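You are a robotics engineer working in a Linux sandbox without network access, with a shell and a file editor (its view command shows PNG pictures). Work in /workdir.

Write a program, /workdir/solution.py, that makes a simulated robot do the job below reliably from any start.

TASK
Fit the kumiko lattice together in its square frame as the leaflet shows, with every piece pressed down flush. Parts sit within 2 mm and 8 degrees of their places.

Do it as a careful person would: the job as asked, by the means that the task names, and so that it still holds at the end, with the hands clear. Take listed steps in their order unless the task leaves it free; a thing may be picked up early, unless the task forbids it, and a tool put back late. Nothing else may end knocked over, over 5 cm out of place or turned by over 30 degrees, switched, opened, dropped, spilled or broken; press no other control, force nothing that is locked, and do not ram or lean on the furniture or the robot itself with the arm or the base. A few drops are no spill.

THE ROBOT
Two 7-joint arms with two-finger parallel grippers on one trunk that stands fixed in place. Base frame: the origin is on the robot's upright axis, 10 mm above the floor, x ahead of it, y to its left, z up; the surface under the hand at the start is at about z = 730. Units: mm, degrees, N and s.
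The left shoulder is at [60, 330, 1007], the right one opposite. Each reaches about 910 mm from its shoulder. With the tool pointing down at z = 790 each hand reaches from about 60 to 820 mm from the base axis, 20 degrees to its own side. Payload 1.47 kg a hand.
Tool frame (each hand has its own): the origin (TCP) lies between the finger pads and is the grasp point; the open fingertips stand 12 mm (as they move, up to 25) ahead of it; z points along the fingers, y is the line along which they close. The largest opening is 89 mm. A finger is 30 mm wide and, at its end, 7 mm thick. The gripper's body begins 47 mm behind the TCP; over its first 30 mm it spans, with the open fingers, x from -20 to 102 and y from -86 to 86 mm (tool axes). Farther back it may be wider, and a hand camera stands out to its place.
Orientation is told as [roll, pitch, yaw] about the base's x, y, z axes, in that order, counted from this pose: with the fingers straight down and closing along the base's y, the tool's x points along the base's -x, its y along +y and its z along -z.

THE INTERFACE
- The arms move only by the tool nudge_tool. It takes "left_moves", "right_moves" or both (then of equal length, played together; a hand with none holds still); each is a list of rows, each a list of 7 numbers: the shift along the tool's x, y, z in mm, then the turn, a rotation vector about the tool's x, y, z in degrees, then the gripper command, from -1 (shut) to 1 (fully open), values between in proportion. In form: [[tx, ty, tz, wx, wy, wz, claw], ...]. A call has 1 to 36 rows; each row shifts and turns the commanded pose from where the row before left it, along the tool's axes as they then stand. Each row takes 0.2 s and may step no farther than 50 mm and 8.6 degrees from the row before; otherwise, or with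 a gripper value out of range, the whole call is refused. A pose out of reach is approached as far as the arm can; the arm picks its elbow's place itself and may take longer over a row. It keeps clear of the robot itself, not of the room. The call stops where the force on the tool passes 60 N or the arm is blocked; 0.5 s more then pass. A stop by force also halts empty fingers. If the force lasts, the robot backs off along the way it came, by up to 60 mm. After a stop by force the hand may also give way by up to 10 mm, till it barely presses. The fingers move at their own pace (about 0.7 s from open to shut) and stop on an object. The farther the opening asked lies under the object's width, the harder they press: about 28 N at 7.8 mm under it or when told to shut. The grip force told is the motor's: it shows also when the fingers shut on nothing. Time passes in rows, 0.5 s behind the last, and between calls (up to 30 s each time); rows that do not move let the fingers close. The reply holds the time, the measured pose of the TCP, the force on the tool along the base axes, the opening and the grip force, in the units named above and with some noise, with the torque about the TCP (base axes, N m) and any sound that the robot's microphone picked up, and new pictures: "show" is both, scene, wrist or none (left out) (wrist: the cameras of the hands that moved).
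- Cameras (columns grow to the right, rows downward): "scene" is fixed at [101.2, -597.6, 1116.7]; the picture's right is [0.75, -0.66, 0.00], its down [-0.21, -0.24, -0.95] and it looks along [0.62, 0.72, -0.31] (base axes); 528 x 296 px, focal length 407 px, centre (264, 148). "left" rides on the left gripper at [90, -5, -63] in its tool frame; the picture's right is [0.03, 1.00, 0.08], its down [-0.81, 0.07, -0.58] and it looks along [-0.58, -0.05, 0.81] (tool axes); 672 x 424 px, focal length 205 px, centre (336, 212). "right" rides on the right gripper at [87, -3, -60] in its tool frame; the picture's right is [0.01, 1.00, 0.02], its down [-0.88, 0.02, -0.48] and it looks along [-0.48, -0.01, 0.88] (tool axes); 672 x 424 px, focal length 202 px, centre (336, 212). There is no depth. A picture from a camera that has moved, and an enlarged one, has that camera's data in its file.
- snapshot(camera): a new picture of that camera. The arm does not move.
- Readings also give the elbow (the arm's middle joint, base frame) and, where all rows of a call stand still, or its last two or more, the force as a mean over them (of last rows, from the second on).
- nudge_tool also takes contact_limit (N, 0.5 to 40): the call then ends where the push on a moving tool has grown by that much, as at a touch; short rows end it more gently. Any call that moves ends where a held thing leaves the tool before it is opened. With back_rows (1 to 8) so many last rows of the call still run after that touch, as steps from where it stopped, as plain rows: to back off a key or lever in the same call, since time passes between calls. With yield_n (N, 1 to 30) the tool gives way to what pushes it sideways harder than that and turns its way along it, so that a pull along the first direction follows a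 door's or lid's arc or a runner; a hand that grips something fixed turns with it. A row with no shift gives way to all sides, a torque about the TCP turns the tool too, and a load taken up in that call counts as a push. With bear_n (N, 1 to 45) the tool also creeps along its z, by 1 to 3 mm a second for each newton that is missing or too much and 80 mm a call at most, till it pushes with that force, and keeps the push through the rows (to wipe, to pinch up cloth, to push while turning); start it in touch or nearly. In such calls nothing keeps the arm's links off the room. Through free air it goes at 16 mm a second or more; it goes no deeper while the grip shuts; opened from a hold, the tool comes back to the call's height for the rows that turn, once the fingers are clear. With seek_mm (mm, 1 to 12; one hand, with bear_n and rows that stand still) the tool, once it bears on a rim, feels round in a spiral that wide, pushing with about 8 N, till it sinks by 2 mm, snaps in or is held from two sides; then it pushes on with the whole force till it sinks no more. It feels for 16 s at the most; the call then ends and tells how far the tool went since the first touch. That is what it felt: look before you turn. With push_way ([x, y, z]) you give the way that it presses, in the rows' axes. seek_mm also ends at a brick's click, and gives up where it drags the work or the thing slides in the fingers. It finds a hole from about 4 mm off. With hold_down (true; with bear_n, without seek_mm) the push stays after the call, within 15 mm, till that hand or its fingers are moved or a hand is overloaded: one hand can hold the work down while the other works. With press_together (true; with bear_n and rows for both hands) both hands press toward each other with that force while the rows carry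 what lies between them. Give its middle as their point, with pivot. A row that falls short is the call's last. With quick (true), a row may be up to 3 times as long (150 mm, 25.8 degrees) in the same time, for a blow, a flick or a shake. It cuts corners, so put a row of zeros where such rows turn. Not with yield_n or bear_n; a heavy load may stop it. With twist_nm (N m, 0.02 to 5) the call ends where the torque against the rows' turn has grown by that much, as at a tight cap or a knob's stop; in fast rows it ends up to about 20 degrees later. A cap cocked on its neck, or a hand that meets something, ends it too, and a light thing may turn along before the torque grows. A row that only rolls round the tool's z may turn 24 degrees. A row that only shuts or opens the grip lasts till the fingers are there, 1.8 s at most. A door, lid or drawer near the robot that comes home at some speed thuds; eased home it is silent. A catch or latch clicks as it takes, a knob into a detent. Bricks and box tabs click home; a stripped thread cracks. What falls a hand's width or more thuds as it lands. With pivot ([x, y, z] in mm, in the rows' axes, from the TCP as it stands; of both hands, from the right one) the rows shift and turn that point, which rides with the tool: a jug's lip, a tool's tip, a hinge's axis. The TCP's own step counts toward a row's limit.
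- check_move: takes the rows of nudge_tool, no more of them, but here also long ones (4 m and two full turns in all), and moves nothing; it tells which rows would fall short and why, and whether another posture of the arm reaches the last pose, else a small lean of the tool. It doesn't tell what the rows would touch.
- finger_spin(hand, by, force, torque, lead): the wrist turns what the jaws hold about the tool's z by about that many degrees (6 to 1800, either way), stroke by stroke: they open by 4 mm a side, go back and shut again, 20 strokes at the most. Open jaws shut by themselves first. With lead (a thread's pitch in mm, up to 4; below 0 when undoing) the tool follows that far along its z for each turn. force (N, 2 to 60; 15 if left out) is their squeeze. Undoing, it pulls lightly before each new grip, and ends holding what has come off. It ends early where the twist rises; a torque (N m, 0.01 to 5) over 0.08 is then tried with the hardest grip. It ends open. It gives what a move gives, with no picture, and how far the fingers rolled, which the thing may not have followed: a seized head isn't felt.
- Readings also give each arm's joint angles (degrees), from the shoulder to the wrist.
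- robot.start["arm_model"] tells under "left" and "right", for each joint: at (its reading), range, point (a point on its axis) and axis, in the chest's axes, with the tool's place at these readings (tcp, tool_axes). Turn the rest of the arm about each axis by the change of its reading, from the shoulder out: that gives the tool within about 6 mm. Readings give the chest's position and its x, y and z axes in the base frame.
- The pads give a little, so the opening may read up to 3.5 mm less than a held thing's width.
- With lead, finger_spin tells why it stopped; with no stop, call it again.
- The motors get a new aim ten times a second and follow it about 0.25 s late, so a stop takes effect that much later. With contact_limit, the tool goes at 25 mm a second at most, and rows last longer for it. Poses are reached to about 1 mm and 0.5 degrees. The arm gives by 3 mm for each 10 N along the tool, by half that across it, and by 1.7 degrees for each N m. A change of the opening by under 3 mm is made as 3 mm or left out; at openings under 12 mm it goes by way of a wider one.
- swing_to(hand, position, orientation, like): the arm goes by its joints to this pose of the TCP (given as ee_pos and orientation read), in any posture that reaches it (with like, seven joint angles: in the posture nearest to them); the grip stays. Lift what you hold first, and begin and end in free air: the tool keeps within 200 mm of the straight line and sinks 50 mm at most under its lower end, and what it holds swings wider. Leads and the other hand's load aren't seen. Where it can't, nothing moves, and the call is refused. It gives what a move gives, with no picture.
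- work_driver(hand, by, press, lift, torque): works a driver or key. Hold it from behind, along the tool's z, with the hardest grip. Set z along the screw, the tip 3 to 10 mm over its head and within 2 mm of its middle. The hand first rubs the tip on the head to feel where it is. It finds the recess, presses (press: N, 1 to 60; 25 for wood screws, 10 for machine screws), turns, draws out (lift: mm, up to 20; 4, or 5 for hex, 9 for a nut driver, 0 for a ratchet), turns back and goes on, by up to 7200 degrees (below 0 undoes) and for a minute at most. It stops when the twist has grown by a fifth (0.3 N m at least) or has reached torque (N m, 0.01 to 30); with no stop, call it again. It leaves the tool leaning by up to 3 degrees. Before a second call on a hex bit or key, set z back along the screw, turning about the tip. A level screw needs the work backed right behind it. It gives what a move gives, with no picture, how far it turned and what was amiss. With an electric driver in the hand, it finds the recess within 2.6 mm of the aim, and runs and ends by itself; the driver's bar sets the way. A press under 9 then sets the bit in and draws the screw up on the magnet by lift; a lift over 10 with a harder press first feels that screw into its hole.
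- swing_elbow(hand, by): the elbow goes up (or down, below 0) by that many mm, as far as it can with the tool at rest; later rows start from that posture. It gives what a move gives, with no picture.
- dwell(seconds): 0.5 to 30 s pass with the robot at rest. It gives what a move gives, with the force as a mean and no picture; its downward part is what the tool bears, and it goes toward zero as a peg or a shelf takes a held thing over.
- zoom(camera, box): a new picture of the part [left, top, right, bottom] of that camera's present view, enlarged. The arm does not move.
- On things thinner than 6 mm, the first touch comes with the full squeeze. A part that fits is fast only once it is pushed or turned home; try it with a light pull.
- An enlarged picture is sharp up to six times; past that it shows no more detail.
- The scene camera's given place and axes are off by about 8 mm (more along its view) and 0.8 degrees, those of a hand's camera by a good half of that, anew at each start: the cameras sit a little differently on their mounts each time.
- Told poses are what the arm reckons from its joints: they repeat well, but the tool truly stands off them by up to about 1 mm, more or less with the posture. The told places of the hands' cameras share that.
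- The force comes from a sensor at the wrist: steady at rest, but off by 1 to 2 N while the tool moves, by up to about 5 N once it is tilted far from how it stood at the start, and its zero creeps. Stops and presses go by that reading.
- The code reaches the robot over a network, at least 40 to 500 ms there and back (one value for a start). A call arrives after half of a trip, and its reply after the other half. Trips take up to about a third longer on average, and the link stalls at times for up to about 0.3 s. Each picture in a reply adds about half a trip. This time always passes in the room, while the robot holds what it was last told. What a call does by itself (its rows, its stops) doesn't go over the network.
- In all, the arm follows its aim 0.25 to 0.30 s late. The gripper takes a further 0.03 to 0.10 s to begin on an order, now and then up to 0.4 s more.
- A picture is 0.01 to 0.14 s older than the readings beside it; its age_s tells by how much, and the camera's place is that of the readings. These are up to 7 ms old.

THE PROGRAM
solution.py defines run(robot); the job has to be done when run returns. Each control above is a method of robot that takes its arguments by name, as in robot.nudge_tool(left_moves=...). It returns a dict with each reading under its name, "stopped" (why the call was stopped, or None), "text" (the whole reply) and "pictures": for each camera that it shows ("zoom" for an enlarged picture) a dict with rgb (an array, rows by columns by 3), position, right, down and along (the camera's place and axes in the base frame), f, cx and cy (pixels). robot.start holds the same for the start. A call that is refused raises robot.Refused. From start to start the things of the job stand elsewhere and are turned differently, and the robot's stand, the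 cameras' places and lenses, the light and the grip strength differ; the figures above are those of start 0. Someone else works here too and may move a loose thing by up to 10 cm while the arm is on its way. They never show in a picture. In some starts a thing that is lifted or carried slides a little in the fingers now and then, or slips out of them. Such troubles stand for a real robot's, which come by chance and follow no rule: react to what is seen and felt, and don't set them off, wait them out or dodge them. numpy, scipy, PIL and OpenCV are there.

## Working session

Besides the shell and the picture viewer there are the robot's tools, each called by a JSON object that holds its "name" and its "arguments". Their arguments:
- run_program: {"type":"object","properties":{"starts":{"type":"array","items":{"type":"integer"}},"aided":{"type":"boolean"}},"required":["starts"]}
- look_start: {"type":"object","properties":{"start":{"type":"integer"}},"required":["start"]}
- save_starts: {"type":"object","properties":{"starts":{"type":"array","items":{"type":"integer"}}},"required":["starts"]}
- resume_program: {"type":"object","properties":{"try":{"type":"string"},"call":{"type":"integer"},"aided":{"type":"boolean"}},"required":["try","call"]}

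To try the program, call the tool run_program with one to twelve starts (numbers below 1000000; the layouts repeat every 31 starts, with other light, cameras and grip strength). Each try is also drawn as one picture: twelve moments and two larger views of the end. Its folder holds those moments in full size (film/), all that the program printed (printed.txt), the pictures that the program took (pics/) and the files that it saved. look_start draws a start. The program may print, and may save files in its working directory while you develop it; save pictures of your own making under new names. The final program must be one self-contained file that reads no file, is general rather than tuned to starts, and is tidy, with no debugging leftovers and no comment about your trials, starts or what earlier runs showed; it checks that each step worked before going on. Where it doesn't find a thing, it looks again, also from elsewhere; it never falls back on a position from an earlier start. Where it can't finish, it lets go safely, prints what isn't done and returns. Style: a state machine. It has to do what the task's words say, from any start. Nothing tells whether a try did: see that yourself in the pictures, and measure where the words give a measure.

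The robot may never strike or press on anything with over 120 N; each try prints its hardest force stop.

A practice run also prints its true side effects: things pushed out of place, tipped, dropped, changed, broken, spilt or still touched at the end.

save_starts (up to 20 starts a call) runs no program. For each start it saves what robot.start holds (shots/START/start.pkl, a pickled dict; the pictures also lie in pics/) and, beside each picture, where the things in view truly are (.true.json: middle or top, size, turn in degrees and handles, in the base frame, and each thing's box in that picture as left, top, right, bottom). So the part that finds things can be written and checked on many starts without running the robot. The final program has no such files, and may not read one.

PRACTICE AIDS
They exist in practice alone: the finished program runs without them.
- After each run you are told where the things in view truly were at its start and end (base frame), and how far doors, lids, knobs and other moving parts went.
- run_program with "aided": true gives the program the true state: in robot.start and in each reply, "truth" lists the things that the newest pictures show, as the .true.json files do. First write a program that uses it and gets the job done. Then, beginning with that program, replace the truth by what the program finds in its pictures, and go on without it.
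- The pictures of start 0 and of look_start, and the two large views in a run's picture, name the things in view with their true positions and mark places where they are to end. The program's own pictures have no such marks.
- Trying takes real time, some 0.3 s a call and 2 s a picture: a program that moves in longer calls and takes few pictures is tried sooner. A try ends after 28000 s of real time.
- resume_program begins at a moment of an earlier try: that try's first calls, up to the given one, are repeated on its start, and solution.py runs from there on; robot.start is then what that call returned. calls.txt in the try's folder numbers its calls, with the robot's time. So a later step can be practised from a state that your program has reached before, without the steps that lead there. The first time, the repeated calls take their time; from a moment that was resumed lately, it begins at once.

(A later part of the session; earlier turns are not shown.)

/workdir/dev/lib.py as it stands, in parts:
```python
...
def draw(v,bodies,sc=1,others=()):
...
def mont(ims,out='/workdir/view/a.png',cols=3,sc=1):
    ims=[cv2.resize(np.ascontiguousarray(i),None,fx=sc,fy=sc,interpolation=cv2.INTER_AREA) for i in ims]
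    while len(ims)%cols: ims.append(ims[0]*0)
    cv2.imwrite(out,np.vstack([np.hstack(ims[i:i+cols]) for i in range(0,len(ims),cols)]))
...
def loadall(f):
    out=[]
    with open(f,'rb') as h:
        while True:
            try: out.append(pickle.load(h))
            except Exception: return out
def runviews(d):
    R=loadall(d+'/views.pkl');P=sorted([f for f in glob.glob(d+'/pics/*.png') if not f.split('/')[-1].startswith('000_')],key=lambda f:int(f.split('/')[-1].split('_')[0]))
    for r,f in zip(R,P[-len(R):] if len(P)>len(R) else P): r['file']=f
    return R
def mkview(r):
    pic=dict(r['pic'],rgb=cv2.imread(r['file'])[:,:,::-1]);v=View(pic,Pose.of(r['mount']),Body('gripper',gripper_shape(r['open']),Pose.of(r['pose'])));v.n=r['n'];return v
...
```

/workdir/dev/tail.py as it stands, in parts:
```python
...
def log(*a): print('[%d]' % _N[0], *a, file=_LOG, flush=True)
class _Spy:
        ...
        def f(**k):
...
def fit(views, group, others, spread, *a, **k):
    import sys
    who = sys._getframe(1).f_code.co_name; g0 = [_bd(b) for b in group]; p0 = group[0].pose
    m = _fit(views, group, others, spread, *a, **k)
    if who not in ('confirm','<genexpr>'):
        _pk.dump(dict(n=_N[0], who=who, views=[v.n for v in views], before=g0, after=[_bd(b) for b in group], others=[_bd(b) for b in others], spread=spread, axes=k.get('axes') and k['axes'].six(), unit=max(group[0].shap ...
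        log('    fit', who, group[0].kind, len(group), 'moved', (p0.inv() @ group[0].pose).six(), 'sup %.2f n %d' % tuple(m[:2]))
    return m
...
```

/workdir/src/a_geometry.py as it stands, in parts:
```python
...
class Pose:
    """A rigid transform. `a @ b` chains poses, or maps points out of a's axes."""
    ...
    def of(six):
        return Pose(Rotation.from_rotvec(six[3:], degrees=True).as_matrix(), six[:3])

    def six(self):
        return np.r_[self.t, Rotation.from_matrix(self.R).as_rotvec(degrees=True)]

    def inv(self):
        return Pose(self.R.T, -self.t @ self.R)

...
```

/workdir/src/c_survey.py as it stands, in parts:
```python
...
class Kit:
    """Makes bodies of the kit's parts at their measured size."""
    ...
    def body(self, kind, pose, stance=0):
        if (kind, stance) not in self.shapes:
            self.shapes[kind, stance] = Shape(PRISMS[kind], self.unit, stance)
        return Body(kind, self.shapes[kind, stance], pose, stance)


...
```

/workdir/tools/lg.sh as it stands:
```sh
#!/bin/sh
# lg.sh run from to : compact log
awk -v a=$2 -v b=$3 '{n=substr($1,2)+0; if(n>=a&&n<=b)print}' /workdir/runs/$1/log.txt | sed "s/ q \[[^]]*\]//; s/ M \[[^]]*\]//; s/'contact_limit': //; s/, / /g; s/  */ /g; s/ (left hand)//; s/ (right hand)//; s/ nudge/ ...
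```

{"name": "run_program", "arguments": {"starts": [126,128,130,125]}}

```text
start 126: the program ran to its end; ended at 767 s after 404 calls; force stops 0; side effects: none; picture: runs/013_start126/film.png
truly, at the start (base frame, mm): lattice frame middle [606.0, -27.0, 760.0], turned -93.0 degrees; long bar middle [657.0, 126.0, 755.0], turned 3.0 degrees; long bar middle [611.0, 165.0, 755.0], turned -1.0 degrees; long bar middle [607.0, 201.0, 755.0], turned 7.0 degrees; long bar middle [623.0, 241.0, 755.0], turned 0.0 degrees; cross piece middle [654.0, -167.0, 755.0], turned -166.0 degrees; cross piece middle [662.0, -207.0, 755.0], turned -9.0 degrees; cross piece middle [746.0, -233.0, 755.0], turned -128.0 degrees; cross piece middle [730.0, -312.0, 755.0], turned -113.0 degrees; cross piece middle [558.0, -165.0, 755.0], turned -151.0 degrees; cross piece middle [564.0, -201.0, 755.0], turned 0.0 degrees; cross piece middle [542.0, -249.0, 755.0], turned -132.0 degrees; cross piece middle [551.0, -293.0, 755.0], turned -128.0 degrees; green diamond middle [467.0, 252.0, 755.0], turned 58.0 degrees; green diamond middle [571.0, 295.0, 755.0], turned -144.0 degrees; green diamond middle [681.0, 289.0, 755.0], turned 122.0 degrees
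truly, at the end (base frame, mm): lattice frame middle [607.0, -27.0, 760.0], turned -93.0 degrees; long bar middle [638.0, -28.0, 765.0], turned 87.0 degrees; long bar middle [575.0, -25.0, 765.0], turned -93.0 degrees; long bar middle [608.0, 4.0, 765.0], turned -3.0 degrees; long bar middle [605.0, -58.0, 765.0], turned -3.0 degrees; cross piece middle [547.0, 38.0, 765.0], turned 132.0 degrees; cross piece middle [672.0, 33.0, 765.0], turned 42.0 degrees; cross piece middle [541.0, -86.0, 765.0], turned -138.0 degrees; cross piece middle [666.0, -92.0, 765.0], turned -48.0 degrees; cross piece middle [541.0, -86.0, 765.0], turned 133.0 degrees; cross piece middle [547.0, 38.0, 765.0], turned 42.0 degrees; cross piece middle [666.0, -92.0, 765.0], turned -137.0 degrees; cross piece middle [672.0, 33.0, 765.0], turned 132.0 degrees; green diamond middle [544.0, -24.0, 765.0], turned 177.0 degrees; green diamond middle [669.0, -30.0, 765.0], turned 177.0 degrees; green diamond middle [609.0, 35.0, 765.0], turned 178.0 degrees
done

start 128: the program ran to its end; ended at 165 s after 59 calls; force stops 0; side effects: the hand isn't clear of km bar; picture: runs/013_start128/film.png
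truly, at the start (base frame, mm): lattice frame middle [644.0, -77.0, 768.0], turned -91.0 degrees; long bar middle [650.0, 67.0, 762.0], turned 2.0 degrees; long bar middle [634.0, 125.0, 762.0], turned -1.0 degrees; long bar middle [648.0, 156.0, 762.0], turned -177.0 degrees; long bar middle [662.0, 183.0, 762.0], turned -177.0 degrees; cross piece middle [695.0, -249.0, 762.0], turned -18.0 degrees; cross piece middle [690.0, -279.0, 762.0], turned -15.0 degrees; cross piece middle [742.0, -399.0, 762.0], turned 99.0 degrees; cross piece middle [684.0, -344.0, 762.0], turned -124.0 degrees; cross piece middle [571.0, -233.0, 762.0], turned 163.0 degrees; cross piece middle [557.0, -255.0, 762.0], turned 163.0 degrees; cross piece middle [592.0, -307.0, 762.0], turned 174.0 degrees; cross piece middle [572.0, -334.0, 762.0], turned 171.0 degrees; green diamond middle [431.0, 222.0, 754.0], turned -89.0 degrees; green diamond middle [589.0, 240.0, 762.0], turned 57.0 degrees; green diamond middle [673.0, 220.0, 762.0], turned -97.0 degrees
truly, at the end (base frame, mm): lattice frame middle [644.0, -76.0, 768.0], turned -90.0 degrees; long bar middle [650.0, 67.0, 762.0], turned 2.0 degrees; long bar middle [679.0, -77.0, 774.0], turned 90.0 degrees; long bar middle [648.0, 156.0, 762.0], turned -177.0 degrees; long bar middle [662.0, 183.0, 762.0], turned -177.0 degrees; cross piece middle [695.0, -249.0, 762.0], turned -18.0 degrees; cross piece middle [690.0, -279.0, 762.0], turned -15.0 degrees; cross piece middle [742.0, -399.0, 762.0], turned 99.0 degrees; cross piece middle [684.0, -344.0, 762.0], turned -124.0 degrees; cross piece middle [571.0, -233.0, 762.0], turned 163.0 degrees; cross piece middle [557.0, -255.0, 762.0], turned 163.0 degrees; cross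 piece middle [592.0, -307.0, 762.0], turned 174.0 degrees; cross piece middle [572.0, -334.0, 762.0], turned 171.0 degrees; green diamond middle [431.0, 222.0, 754.0], turned -89.0 degrees; green diamond middle [589.0, 240.0, 762.0], turned 57.0 degrees; green diamond middle [673.0, 220.0, 762.0], turned -97.0 degrees
trouble a piece is out of reach for pressing far long bar

start 130: the program ran to its end; ended at 311 s after 91 calls; force stops 0; side effects: km bar is still touched; picture: runs/013_start130/film.png
truly, at the start (base frame, mm): lattice frame middle [680.0, 14.0, 771.0], turned -98.0 degrees; long bar middle [672.0, 162.0, 765.0], turned -1.0 degrees; long bar middle [579.0, 194.0, 765.0], turned 1.0 degrees; long bar middle [667.0, 251.0, 765.0], turned -180.0 degrees; long bar middle [674.0, 282.0, 765.0], turned -1.0 degrees; cross piece middle [727.0, -134.0, 765.0], turned -9.0 degrees; cross piece middle [720.0, -203.0, 765.0], turned 13.0 degrees; cross piece middle [727.0, -251.0, 765.0], turned -145.0 degrees; cross piece middle [749.0, -294.0, 765.0], turned 3.0 degrees; cross piece middle [618.0, -146.0, 765.0], turned 165.0 degrees; cross piece middle [588.0, -190.0, 765.0], turned -17.0 degrees; cross piece middle [613.0, -242.0, 765.0], turned 151.0 degrees; cross piece middle [602.0, -261.0, 765.0], turned 147.0 degrees; green diamond middle [515.0, 58.0, 765.0], turned -110.0 degrees; green diamond middle [706.0, -353.0, 765.0], turned 165.0 degrees; green diamond middle [733.0, 329.0, 765.0], turned -174.0 degrees
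truly, at the end (base frame, mm): lattice frame middle [682.0, 16.0, 771.0], turned -98.0 degrees; long bar middle [673.0, 163.0, 765.0], turned -1.0 degrees; long bar middle [715.0, 12.0, 780.0], turned 82.0 degrees; long bar middle [667.0, 252.0, 765.0], turned -180.0 degrees; long bar middle [674.0, 283.0, 765.0], turned -1.0 degrees; cross piece middle [728.0, -133.0, 765.0], turned -9.0 degrees; cross piece middle [721.0, -201.0, 765.0], turned 13.0 degrees; cross piece middle [728.0, -250.0, 765.0], turned -145.0 degrees; cross piece middle [750.0, -293.0, 765.0], turned 3.0 degrees; cross piece middle [618.0, -145.0, 765.0], turned 165.0 degrees; cross piece middle [589.0, -188.0, 765.0], turned -17.0 degrees; cross piece middle [614.0, -240.0, 765.0], turned 151.0 degrees; cross piece middle [603.0, -259.0, 765.0], turned 147.0 degrees; green diamond middle [516.0, 59.0, 765.0], turned -110.0 degrees; green diamond middle [707.0, -351.0, 765.0], turned 165.0 degrees; green diamond middle [734.0, 330.0, 765.0], turned -174.0 degrees
trouble gave up lining up far long bar

start 125: the program ran to its end; ended at 964 s after 439 calls; force stops 0; side effects: none; picture: runs/013_start125/film.png
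truly, at the start (base frame, mm): lattice frame middle [662.0, -1.0, 758.0], turned -98.0 degrees; long bar middle [654.0, 164.0, 753.0], turned 4.0 degrees; long bar middle [640.0, 196.0, 753.0], turned 1.0 degrees; long bar middle [678.0, 223.0, 753.0], turned 179.0 degrees; long bar middle [655.0, 265.0, 753.0], turned 176.0 degrees; cross piece middle [713.0, -152.0, 753.0], turned 162.0 degrees; cross piece middle [761.0, -185.0, 753.0], turned -173.0 degrees; cross piece middle [724.0, -232.0, 753.0], turned 161.0 degrees; cross piece middle [705.0, -305.0, 753.0], turned 83.0 degrees; cross piece middle [580.0, -148.0, 753.0], turned -4.0 degrees; cross piece middle [605.0, -190.0, 753.0], turned -8.0 degrees; cross piece middle [583.0, -215.0, 753.0], turned 5.0 degrees; cross piece middle [580.0, -281.0, 753.0], turned -7.0 degrees; green diamond middle [462.0, 152.0, 749.0], turned -88.0 degrees; green diamond middle [617.0, 359.0, 753.0], turned -157.0 degrees; green diamond middle [711.0, 334.0, 753.0], turned 100.0 degrees
truly, at the end (base frame, mm): lattice frame middle [663.0, -1.0, 758.0], turned -98.0 degrees; long bar middle [698.0, -6.0, 764.0], turned -98.0 degrees; long bar middle [628.0, 3.0, 764.0], turned -97.0 degrees; long bar middle [659.0, -36.0, 764.0], turned 172.0 degrees; long bar middle [668.0, 33.0, 764.0], turned 172.0 degrees; cross piece middle [603.0, 77.0, 764.0], turned 127.0 degrees; cross piece middle [585.0, -61.0, 764.0], turned -143.0 degrees; cross piece middle [741.0, 59.0, 764.0], turned -143.0 degrees; cross piece middle [724.0, -79.0, 764.0], turned -53.0 degrees; cross piece middle [741.0, 59.0, 764.0], turned -53.0 degrees; cross piece middle [585.0, -61.0, 764.0], turned -52.0 degrees; cross piece middle [604.0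, 77.0, 764.0], turned 38.0 degrees; cross piece middle [724.0, -79.0, 764.0], turned 37.0 degrees; green diamond middle [732.0, -10.0, 764.0], turned -98.0 degrees; green diamond middle [594.0, 8.0, 764.0], turned -98.0 degrees; green diamond middle [673.0, 68.0, 764.0], turned 172.0 degrees
done
```

View /workdir/runs/013_start125/film.png

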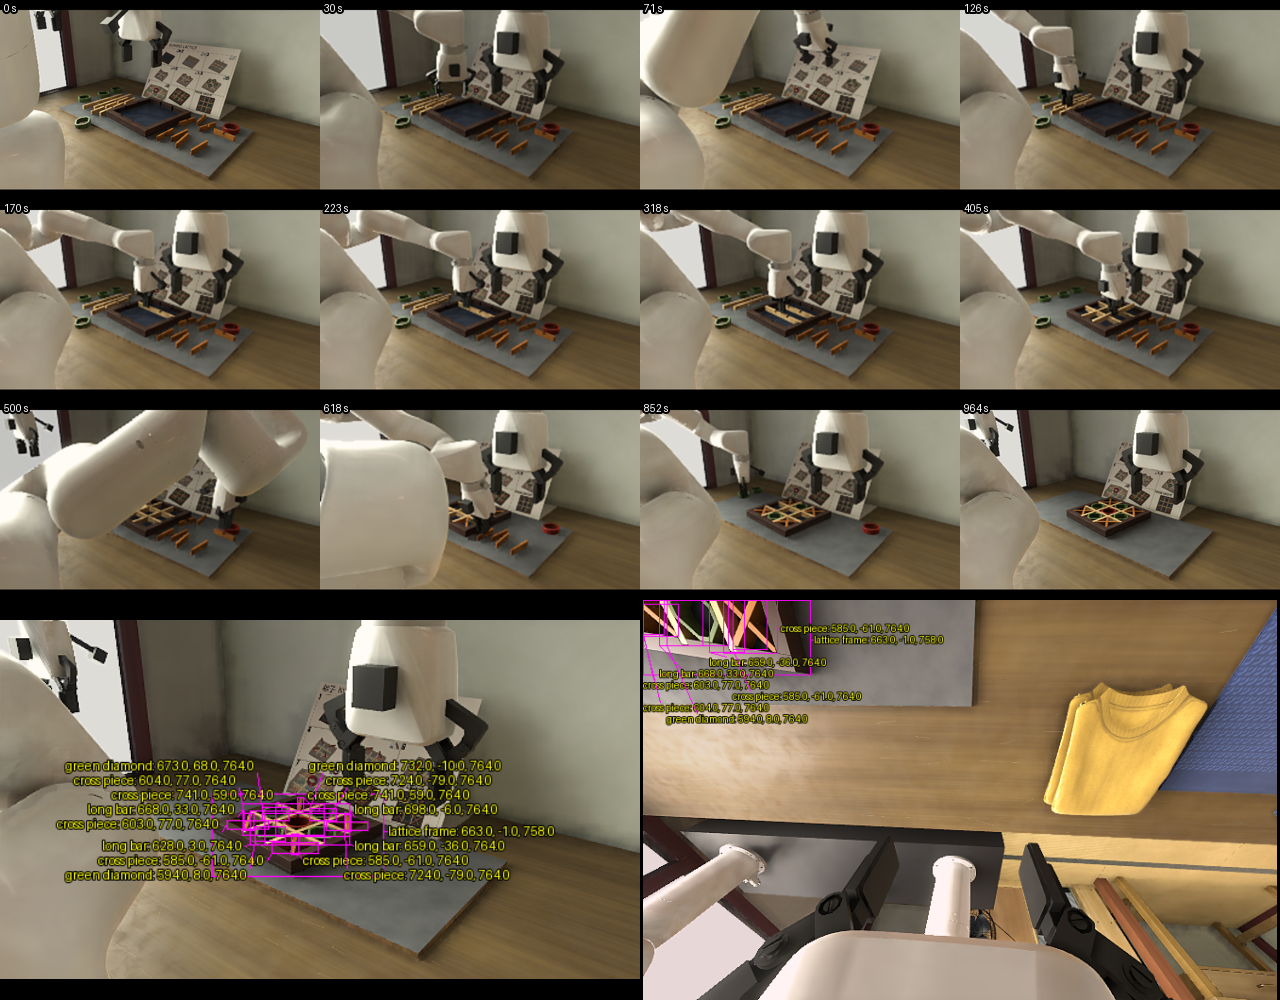

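```bash
cd /workdir && cat > tools/sm.py <<'E'
#!/usr/bin/env python
# one line per piece
import sys,re,glob
for d in sys.argv[1:]:
    print('==',d);out=''
    for l in open(f'/workdir/runs/{d}/log.txt'):
        m=re.match(r'\[(\d+)\] (.*)',l)
        if not m: continue
        n,t=m.groups();f=[float(x) for x in re.findall(r'-?\d+\.?\d*(?:e[-+]?\d+)?',t)]
        if t.startswith('STATE choose'): print(out);out=f'[{n}]'
        elif t.startswith('STATE') and t.split()[1] not in ('approach','grasp','carry','line_up','let_in','release','press','inspect','unfold','calibrate'): out+=f' <{t.split()[1]}@{n}>'
        elif t.startswith('STATE approach') and len(out)<7: out+=' '+''.join(w[0] for w in t.split()[2:])
        elif t.startswith('plan'): out+=' '+t[5:].split(' op')[0]
        elif t.startswith('held vs'): out+=' |h%.1f,%.1f,%.1f'%(f[0],f[2],f[4])
        elif t.startswith('RES sank'): out+=' s%.0f'%f[2]
        elif t.startswith('RES wiggle'): out+=' w%.0f'%f[3]
        elif t.startswith('RES press'): out+=' p%.1f'%f[0]
        elif t.startswith('RES inspect'): out+=' i%.1f/%.2f'%(f[2],f[6])
        elif t.startswith(('TROUBLE','found','END','NOTE')): out+=f' {{{n} {t[:70].replace("np.float64","")}}}'
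    print(out)
E
chmod +x tools/sm.py; tools/sm.py 013_start125 013_start126 013_start130;  tools/lg.sh 013_start130 48 62 | grep -v STATE; python -c "
import pickle;print(pickle.load(open('runs/010_start128/cal.pkl','rb'))[1],pickle.load(open('runs/010_start130/cal.pkl','rb'))[1])"
```

```text
== 013_start125
 <survey@22> {39 found 17 [('c', 180, (0.61)), ('c', 0, (0.59)), ('}
[39] flb L l0 d13 m-63 c3.1 L l0 d13 m-50 c3.1 |h-0.6,-3.5,3.0 s10 w9 w7 w7 |h-1.0,-6.5,5.2 s6 w5 w5 w5 |h-1.4,-8.3,6.8 s4 w5 w4 w4 |h-1.5,-9.4,7.7 s3 w3 w3 w2 p-0.6 p-2.5 i0.7/0.82
[90] nlb L l0 d5 m0 c2.9 |h-0.2,-0.2,-0.2 s17 w3 w-0 p-0.8 p-0.9 i0.2/0.84
[117] llb L l0 d13 m0 c1.9 |h0.1,0.1,-0.3 s18 w1 p-1.1 p-1.0 i1.2/0.86
[140] rlb L l0 d13 m-8 c2.1 |h-0.3,-0.6,1.6 s18 w11 w5 w1 p-0.7 p-0.8 i1.3/0.88
[165] fllcp R l22 d13 m0 c3.2 |h0.7,0.4,-0.2 s4 w1 p-2.1 i-0.1/0.79
[187] frlcp R l0 d13 m0 c2.8 R l0 d13 m0 c2.9 |h-0.5,1.1,0.0 s1 p-0.5 i0.4/0.82
[209] nllcp R l8 d13 m10 c4.2 |h0.6,0.1,-0.3 s0 p-0.4 i1.1/0.76
[229] nrlcp R l22 d13 m-7 c3.0 |h1.1,0.5,-0.2 s0 p-0.6 i0.7/0.85
[249] flucp L l15 d9 m-12 c3.3 |h0.1,0.5,-0.1 s6 p-1.1 i0.7/0.85
[270] frucp R l0 d5 m-8 c2.6 |h0.3,-0.5,0.2 s16 w4 p-1.0 i-0.4/0.89
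[292] nlucp R l0 d5 m0 c3.0 R l0 d5 m-18 c3.1 |h-1.0,-0.3,-0.5 s6 p-0.4 i0.1/0.90
[314] nrucp R l0 d5 m0 c2.0 |h-0.1,-0.5,-0.4 s6 p-1.0 i0.6/0.87
[334] fd R l8 d9 m-1 c2.9 |h-0.4,-0.2,2.8 s17 w9 p-2.6 i-0.2/0.77
[355] nd L l0 d9 m0 c1.8 |h0.5,0.0,0.2 s9 p-0.5 i-0.1/0.80
[376] ld L l0 d9 m0 c2.0 |h0.3,-0.7,0.1 s17 w8 p-0.3 i-0.3/0.78
[397] rd L l8 d9 m-1 c3.0 |h0.9,0.2,-0.2 s9 p-1.6 i0.2/0.87
[417] r R l0 d9 m0 c4.0 |h-0.3,-0.0,-0.2 s10 p-0.6 i-1.3/0.73
[438] <finish@438> {439 END real 1581}
== 013_start126
 <survey@23> {40 found 17 [('c', 180, (0.58)), ('c', 180, (0.58)), }
[40] flb L l0 d13 m0 c2.0 |h0.4,0.1,0.4 s1 p-0.3 p0.2 i0.4/0.73
[65] nlb L l0 d13 m0 c1.9 |h-0.8,0.1,0.1 s0 p-0.3 p0.0 i0.7/0.84
[90] llb L l0 d13 m0 c1.8 |h-0.1,-0.1,-0.3 s0 p-0.2 p0.1 i1.1/0.89
[112] rlb L l0 d13 m0 c1.9 |h-0.3,-0.8,-0.1 s7 w1 p0.3 p0.2 i1.4/0.87
[135] fllcp R l8 d13 m3 c2.4 |h0.1,0.2,-0.0 s0 p0.1 i-0.6/0.82
[156] frlcp R l0 d13 m0 c1.8 |h0.0,0.8,-0.3 s16 w0 p-0.3 i0.4/0.83
[177] nllcp R l0 d13 m0 c2.0 |h0.3,-1.3,-0.4 s15 w1 p0.5 i1.0/0.74
[198] nrlcp R l36 d13 m1 c3.7 |h0.1,-0.2,0.4 s-0 p0.0 i0.6/0.83
[218] flucp R l15 d9 m-4 c3.4 |h-0.0,-0.1,-0.0 s7 p0.6 i-0.3/0.91
[238] frucp R l8 d5 m1 c2.7 |h-0.1,-0.6,-0.2 s6 p0.1 i0.2/0.82
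[258] nlucp R l8 d5 m1 c3.0 |h0.0,-0.2,0.1 s15 w5 p0.4 i0.2/0.88
[279] nrucp R l8 d5 m-3 c3.0 |h0.7,0.7,0.6 s5 p0.3 i-0.1/0.83
[299] fd L l8 d9 m0 c2.4 |h0.5,0.0,-0.4 s10 p-0.1 i0.3/0.89
[320] nd L l0 d9 m0 c2.0 |h-0.3,-0.3,0.0 s16 w9 p0.4 i0.0/0.86
[341] ld L l0 d9 m0 c2.1 |h-0.3,-0.2,-0.0 s15 w9 p0.0 i-0.2/0.85
[362] rd L l0 d9 m0 c2.5 |h-0.5,-0.1,-0.1 s10 p0.3 i-0.1/0.87
[382] r R l0 d9 m0 c4.0 |h0.3,0.1,0.1 s10 p0.4 i-0.5/0.73
[403] <finish@403> {404 END real 1149}
== 013_start130
 <survey@23> {40 found 17 [('c', 180, (0.61)), ('c', 180, (0.59)), }
[40] flb R l0 d13 m-73 c3.0 |h-1.1,-4.8,3.0 s14 w9 w9 w9 |h-1.7,-6.0,3.8 s9 w9 w8 w9 |h-1.8,-6.6,4.3 s9 w9 w9 w8 |h-2.6,-7.1,5.0 s8 w8 w8 w8 |h-2.6,-7.7,5.7 s9 w9 w9 w9 |h-2.8,-8.3,6.3 s9 w9 w8 w8 {91 END real 604}
[48] . r 3 t 143.7 [505.6 193.4 794.6] [0.2 0.1 -178.7] F [0.1 0.3 -0.4] op 8.7 g 27.5 
[49] . r 18 t 148.1 [702.5 -63.3 819.5] [0.0 0.2 -98.4] F [2.2 1.1 -0.3] op 8.7 g 27.6 
[51] fit fit_lattice frame 1 moved [-0.2 -0.68 0.14 0.03 0. 0.01] sup 0.65 n 269
[51] fit line_up bar 1 moved [-0.93 0.73 -4.95 -0.07 3.03 0.16] sup 0.62 n 111
[51] held vs plan [-1.14 0.73 -4.78 -0.07 3.03 0.16] off [-0.91 0.17 17.74 -0.07 2.86 -0.12]
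[52] . r 4 t 150.6 [702.0 -64.1 816.1] [-0.1 2.8 -98.2] F [3.2 -0.4 0.3] op 8.7 g 27.7 
[53] . r 13 {2.5} t 152.4 [702.1 -64.0 811.7] [-0.1 3.0 -98.2] F [1.0 0.4 -0.6] op 8.7 g 28.0 S 5: TOUCH; 
[53] RES sank to [-0.52 0.76 13.52 0.02 0.06 0.09]
[54] . r 35 {'bear_n': 2.0 'push_way': [-0.05233595624294383 0.0017429364540309995 0.998628013755199]} t 160.2 [702.7 -63.6 807.1] [-0.4 2.8 -98.2] F [-1.4 -2.0 2.2] op 8
[54] RES wiggle 1.6 [-0.11 0.36 8.67 0.32 0.26 0.1 ] [-1.4 -2. 2.2]
[55] . r 35 {'bear_n': 2.0 'push_way': [-0.048849769795613285 0.006972925631982088 0.9987817971404196]} t 168.1 [702.5 -63.7 807.1] [0.0 3.2 -98.4] F [-0.7 -1.4 1.0] op 9
[55] RES wiggle 2.2 [-0.09 0.1 9.18 -0.08 -0.14 -0.12] [-0.7 -1.4 1. ]
[56] . r 35 {'bear_n': 2.0 'push_way': [-0.05582150499316381 8.0460413413116055e-19 0.9984407641819809]} t 175.9 [702.7 -63.4 806.9] [0.0 2.9 -98.1] F [-1.5 -1.1 0.3] op 
[56] RES wiggle 2.8 [ 0.12 0.34 8.59 -0.08 0.16 0.18] [-1.5 -1.1 0.3]
[58] fit fit_lattice frame 1 moved [-0.15 0.29 0.27 0.03 0.01 -0. ] sup 0.67 n 244
[58] fit line_up bar 1 moved [-0.52 -0.41 -1.24 0.01 0.73 -0.28] sup 0.75 n 110
[58] held vs plan [-1.72 0.32 -5.99 -0.07 3.76 -0.13] off [-0.68 -0.23 7.23 -0.08 0.89 -0.1 ]
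[59] . r 2 t 178.0 [702.7 -63.7 807.2] [-0.1 3.6 -98.2] F [-3.2 -2.2 2.2] op 8.7 g 27.7 
[60] . r 6 {2.5} t 179.3 [702.7 -63.7 807.2] [-0.2 3.7 -98.2] F [-1.8 -1.8 0.1] op 8.7 g 27.8 S 3: TOUCH; 
[60] RES sank to [-0.66 -0.31 8.55 0.12 0.09 -0.19]
[61] . r 35 {'bear_n': 2.0 'push_way': [-0.06453230825295798 0.003483375565195653 0.997909538628736]} t 187.2 [702.7 -63.6 807.2] [0.0 3.8 -98.1] F [-4.7 -3.8 2.1] op 8.7
[61] RES wiggle 1.6 [-0.53 -0.26 8.68 -0.08 -0.01 -0.1 ] [-4.7 -3.8 2.1]
[62] . r 35 {'bear_n': 2.0 'push_way': [-0.06627390040000013 1.1950787526456572e-17 0.9978014682920499]} t 195.0 [703.0 -63.2 807.0] [-0.3 3.6 -97.9] F [-0.9 -3.1 1.0] op
[62] RES wiggle 2.2 [-0.17 -0.1 8.23 0.22 0.19 0.12] [-0.9 -3.1 1. ]
[ 6.43772642e+02 -7.60837853e+01  7.74489137e+02  0.00000000e+00
  0.00000000e+00 -6.76398403e-01] [ 6.61145835e+02  2.54544984e-01  7.76643819e+02  0.00000000e+00
  0.00000000e+00 -8.64125669e-01]
```

```bash
cd /workdir && cat > dev/v.py <<'E'
# v.py RUN scale cols n1 n2 ... : views with the fitted bodies drawn
from lib import *
d='/workdir/runs/'+sys.argv[1];sc=float(sys.argv[2]);cols=int(sys.argv[3]);R={r['n']:r for r in runviews(d)};F=loadall(d+'/fits.pkl');ims=[]
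for a in sys.argv[4:]:
    n=abs(int(a));v=mkview(R[n]);B=[]
    for f in F:
        if n in f['views'] and int(a)>0: k=Kit(f['unit']);B+=[k.body(x[0],Pose.of(x[2]),x[1]) for x in f['after']]
    ims.append(draw(v,B)[::-1,::-1])
mont(ims,cols=cols,sc=sc)
E
cd dev; python v.py 013_start130 1 2 50 57; cd ..; awk '{n=substr($1,2)+0; if(n>=46&&n<=63)print}' runs/013_start130/log.txt | grep " \. " | sed 's/{.*}//; s/ q .*//; s/, / /g' | cut -c1-140;  awk '{n=substr($1,2)+0; if(n>=47&&n<=62)print}' runs/013_start125/log.txt | grep " \. " | sed 's/{.*}//; s/ q .*//; s/, / /g' | cut -c1-140
```

```text
[46]   . r nudge 8  t 140.9 [505.1 192.8 785.9] [0.2 0.0 -178.7] F [-0.1 0.0 -0.1] M [-0.01 -0.01 0.0] op 17.7 g 0.2
[47]   . r nudge 2  t 142.3 [505.2 193.0 786.3] [0.2 0.0 -178.7] F [-0.2 0.1 0.2] M [0.01 -0.01 0.0] op 9.3 g 27.8
[48]   . r nudge 3  t 143.7 [505.6 193.4 794.6] [0.2 0.1 -178.7] F [0.1 0.3 -0.4] M [-0.08 -0.01 -0.02] op 8.7 g 27.5
[49]   . r nudge 18  t 148.1 [702.5 -63.3 819.5] [0.0 0.2 -98.4] F [2.2 1.1 -0.3] M [0.01 -0.12 0.07] op 8.7 g 27.6
[52]   . r nudge 4  t 150.6 [702.0 -64.1 816.1] [-0.1 2.8 -98.2] F [3.2 -0.4 0.3] M [-0.08 -0.08 0.08] op 8.7 g 27.7
[53]   . r nudge 13  t 152.4 [702.1 -64.0 811.7] [-0.1 3.0 -98.2] F [1.0 0.4 -0.6] M [-0.11 -0.05 -0.01] op 8.7 g 28.0
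[54]   . r nudge 35  t 160.2 [702.7 -63.6 807.1] [-0.4 2.8 -98.2] F [-1.4 -2.0 2.2] M [-0.24 0.04 -0.01] op 8.7 g 27.8
[55]   . r nudge 35  t 168.1 [702.5 -63.7 807.1] [0.0 3.2 -98.4] F [-0.7 -1.4 1.0] M [-0.29 0.05 0.19] op 9.3 g 27.6
[56]   . r nudge 35  t 175.9 [702.7 -63.4 806.9] [0.0 2.9 -98.1] F [-1.5 -1.1 0.3] M [-0.23 0.03 0.01] op 9.3 g 27.9
[59]   . r nudge 2  t 178.0 [702.7 -63.7 807.2] [-0.1 3.6 -98.2] F [-3.2 -2.2 2.2] M [-0.27 0.02 -0.01] op 8.7 g 27.7
[60]   . r nudge 6  t 179.3 [702.7 -63.7 807.2] [-0.2 3.7 -98.2] F [-1.8 -1.8 0.1] M [-0.24 0.05 0.0] op 8.7 g 27.8
[61]   . r nudge 35  t 187.2 [702.7 -63.6 807.2] [0.0 3.8 -98.1] F [-4.7 -3.8 2.1] M [-0.3 0.09 -0.01] op 8.7 g 27.4
[62]   . r nudge 35  t 195.0 [703.0 -63.2 807.0] [-0.3 3.6 -97.9] F [-0.9 -3.1 1.0] M [-0.4 0.02 -0.01] op 9.3 g 27.7
[63]   . r nudge 35  t 202.8 [702.4 -63.1 807.0] [0.1 3.9 -98.0] F [-1.7 -3.3 1.4] M [-0.27 0.06 0.05] op 9.3 g 27.7
[47]   . l nudge 2  t 135.5 [606.4 160.8 774.2] [0.1 -0.1 -176.6] F [0.0 0.1 0.2] M [-0.01 -0.02 0.0] op 9.1 g 24.0
[48]   . l nudge 4  t 137.0 [605.8 160.7 783.3] [0.1 0.0 -176.6] F [-0.3 0.3 0.7] M [-0.02 -0.1 0.01] op 9.1 g 23.9
[49]   . l nudge 21  t 142.1 [703.5 41.1 808.2] [0.4 -0.1 82.3] F [-0.6 -0.5 -0.4] M [-0.07 0.01 0.03] op 9.1 g 23.5
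[52]   . l nudge 3  t 144.1 [703.0 42.6 806.3] [-0.1 2.6 82.4] F [0.6 0.1 0.3] M [0.01 -0.05 -0.04] op 9.1 g 23.7
[53]   . l nudge 14  t 146.7 [703.2 42.4 796.8] [0.2 2.9 82.5] F [0.1 0.1 0.0] M [0.0 0.0 0.0] op 9.1 g 24.5
[54]   . l nudge 35  t 154.6 [703.0 41.6 795.1] [-0.3 3.0 82.1] F [-0.5 0.0 2.2] M [0.1 -0.02 0.07] op 9.7 g 24.2
[55]   . l nudge 35  t 162.3 [703.7 42.2 794.0] [0.3 2.9 82.3] F [-1.0 0.8 2.5] M [0.12 -0.01 0.07] op 9.1 g 23.6
[56]   . l nudge 35  t 170.0 [703.2 42.4 793.8] [0.1 3.2 82.6] F [-0.1 -0.3 2.4] M [0.09 -0.02 0.0] op 9.1 g 24.1
[59]   . l nudge 3  t 172.1 [703.6 43.1 793.4] [0.0 5.0 82.4] F [-2.1 1.2 4.8] M [0.16 0.03 0.01] op 9.1 g 24.0
[60]   . l nudge 4  t 173.4 [703.5 43.4 793.3] [-0.1 5.6 82.2] F [-0.4 0.0 1.4] M [-0.06 -0.02 0.03] op 9.7 g 24.3
[61]   . l nudge 35  t 181.2 [703.5 42.1 793.2] [0.1 5.1 82.1] F [0.2 0.6 2.3] M [0.15 -0.02 0.04] op 9.1 g 24.1
[62]   . l nudge 35  t 189.0 [703.1 43.2 793.4] [0.1 5.1 82.3] F [0.2 -0.5 2.7] M [0.07 0.0 0.1] op 9.7 g 23.4
```

View /workdir/view/a.png

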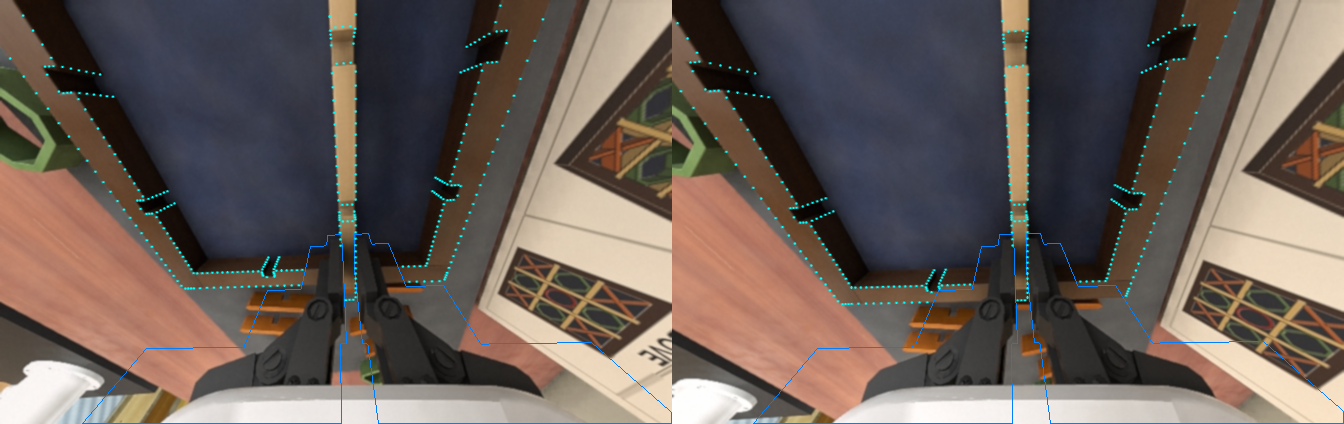

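```bash
cd /workdir/dev && cat > w1.py <<'E'
from lib import *
for run in sys.argv[1:]:
  d='/workdir/runs/'+run;R={r['n']:r for r in runviews(d)};F=loadall(d+'/fits.pkl');print(run)
  for f in F:
    if f['who']!='line_up': continue
    k=Kit(f['unit']);mk=lambda L:[k.body(x[0],Pose.of(x[2]),x[1]) for x in L];V=[mkview(R[n]) for n in f['views']];o=''
    ax=Pose.of(f['axes'])
    for sp in [(1.5,.5,1,.5,.6,.4),(5,.5,6,.5,3,.4)]:
        B=mk(f['before']);p0=B[0].pose;m=fit(V,B,mk(f['others']),sp,axes=ax)
        o+=' %s %.2f |'%(str((ax.inv()@B[0].pose@p0.inv()@ax).six()[[0,2,4]].round(1)),m.support)
    print(f['n'],B[0].kind,o)
E
python w1.py 013_start125 013_start130
```

```text
013_start125
51 bar  [ 0.6 -1.9  0.4] 0.52 | [ 0.2 -8.5 -0.6] 0.82 |
58 bar  [-0.1 -1.7  0.8] 0.66 | [-0.5 -6.1 -0.1] 0.85 |
65 bar  [-0.1 -1.1  0.6] 0.76 | [-0.4 -4.4 -0.4] 0.88 |
72 bar  [-0.1 -0.7  0.3] 0.74 | [-0.5 -3.6 -0.6] 0.84 |
100 bar  [ 0.   0.  -0.2] 0.82 | [ 0.   0.1 -0.2] 0.82 |
127 bar  [-0.7  0.1 -0.2] 0.88 | [-0.8  0.4 -0.4] 0.88 |
150 bar  [-0.9 -0.6  0.3] 0.74 | [-0.5 -2.9  0.3] 0.82 |
176 cross  [ 1.  -0.1 -0.1] 0.60 | [ 1.2  0.3 -0.5] 0.61 |
199 cross  [0.2 0.8 0. ] 0.67 | [ 0.7  1.3 -0.2] 0.68 |
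219 cross  [ 0.4  0.  -0.1] 0.55 | [ 0.7  0.4 -0.5] 0.56 |
239 cross  [ 0.6  0.3 -0.1] 0.67 | [ 0.9  0.7 -0.6] 0.67 |
260 cross  [ 0.5  0.4 -0. ] 0.66 | [ 0.7  1.  -0.8] 0.67 |
281 cross  [-0.2  0.2  0.1] 0.55 | [ 0.3  0.9 -0.2] 0.54 |
304 cross  [-1.  -0.1 -0.1] 0.42 | [-2.4 -1.9  0.3] 0.50 |
324 cross  [ 0.  -0.1 -0.2] 0.54 | [ 0.6  0.8 -0.8] 0.57 |
344 diamond  [-0.   1.2  1.1] 0.39 | [-0.2  0.3  4.1] 0.61 |
366 diamond  [ 0.6 -0.   0.1] 0.64 | [ 0.7 -0.   0.1] 0.65 |
386 diamond  [ 0.4 -0.  -0.1] 0.65 | [ 0.4 -0.  -0.1] 0.66 |
407 diamond  [ 0.5  0.6 -0.2] 0.62 | [ 0.6  0.8 -0.4] 0.63 |
428 ring  [-0.3  0.2 -0.2] 0.50 | [-0.3  0.2 -0.2] 0.50 |
013_start130
51 bar  [ 0.5 -0.1  0. ] 0.43 | [-0.9 -5.8  1.2] 0.80 |
58 bar  [-0.6 -0.3  0.4] 0.73 | [-0.4 -3.4 -0.8] 0.77 |
65 bar  [-0.1  0.   0.3] 0.73 | [0.  0.2 0.7] 0.74 |
72 bar  [-0.8  0.   0.3] 0.73 | [-0.7 -2.2 -0.6] 0.74 |
79 bar  [ 0.  -0.3  0.2] 0.74 | [ 0.1 -1.8 -0.4] 0.76 |
86 bar  [-0.3 -0.3  0.2] 0.72 | [-0.2 -2.1 -0.5] 0.75 |
```

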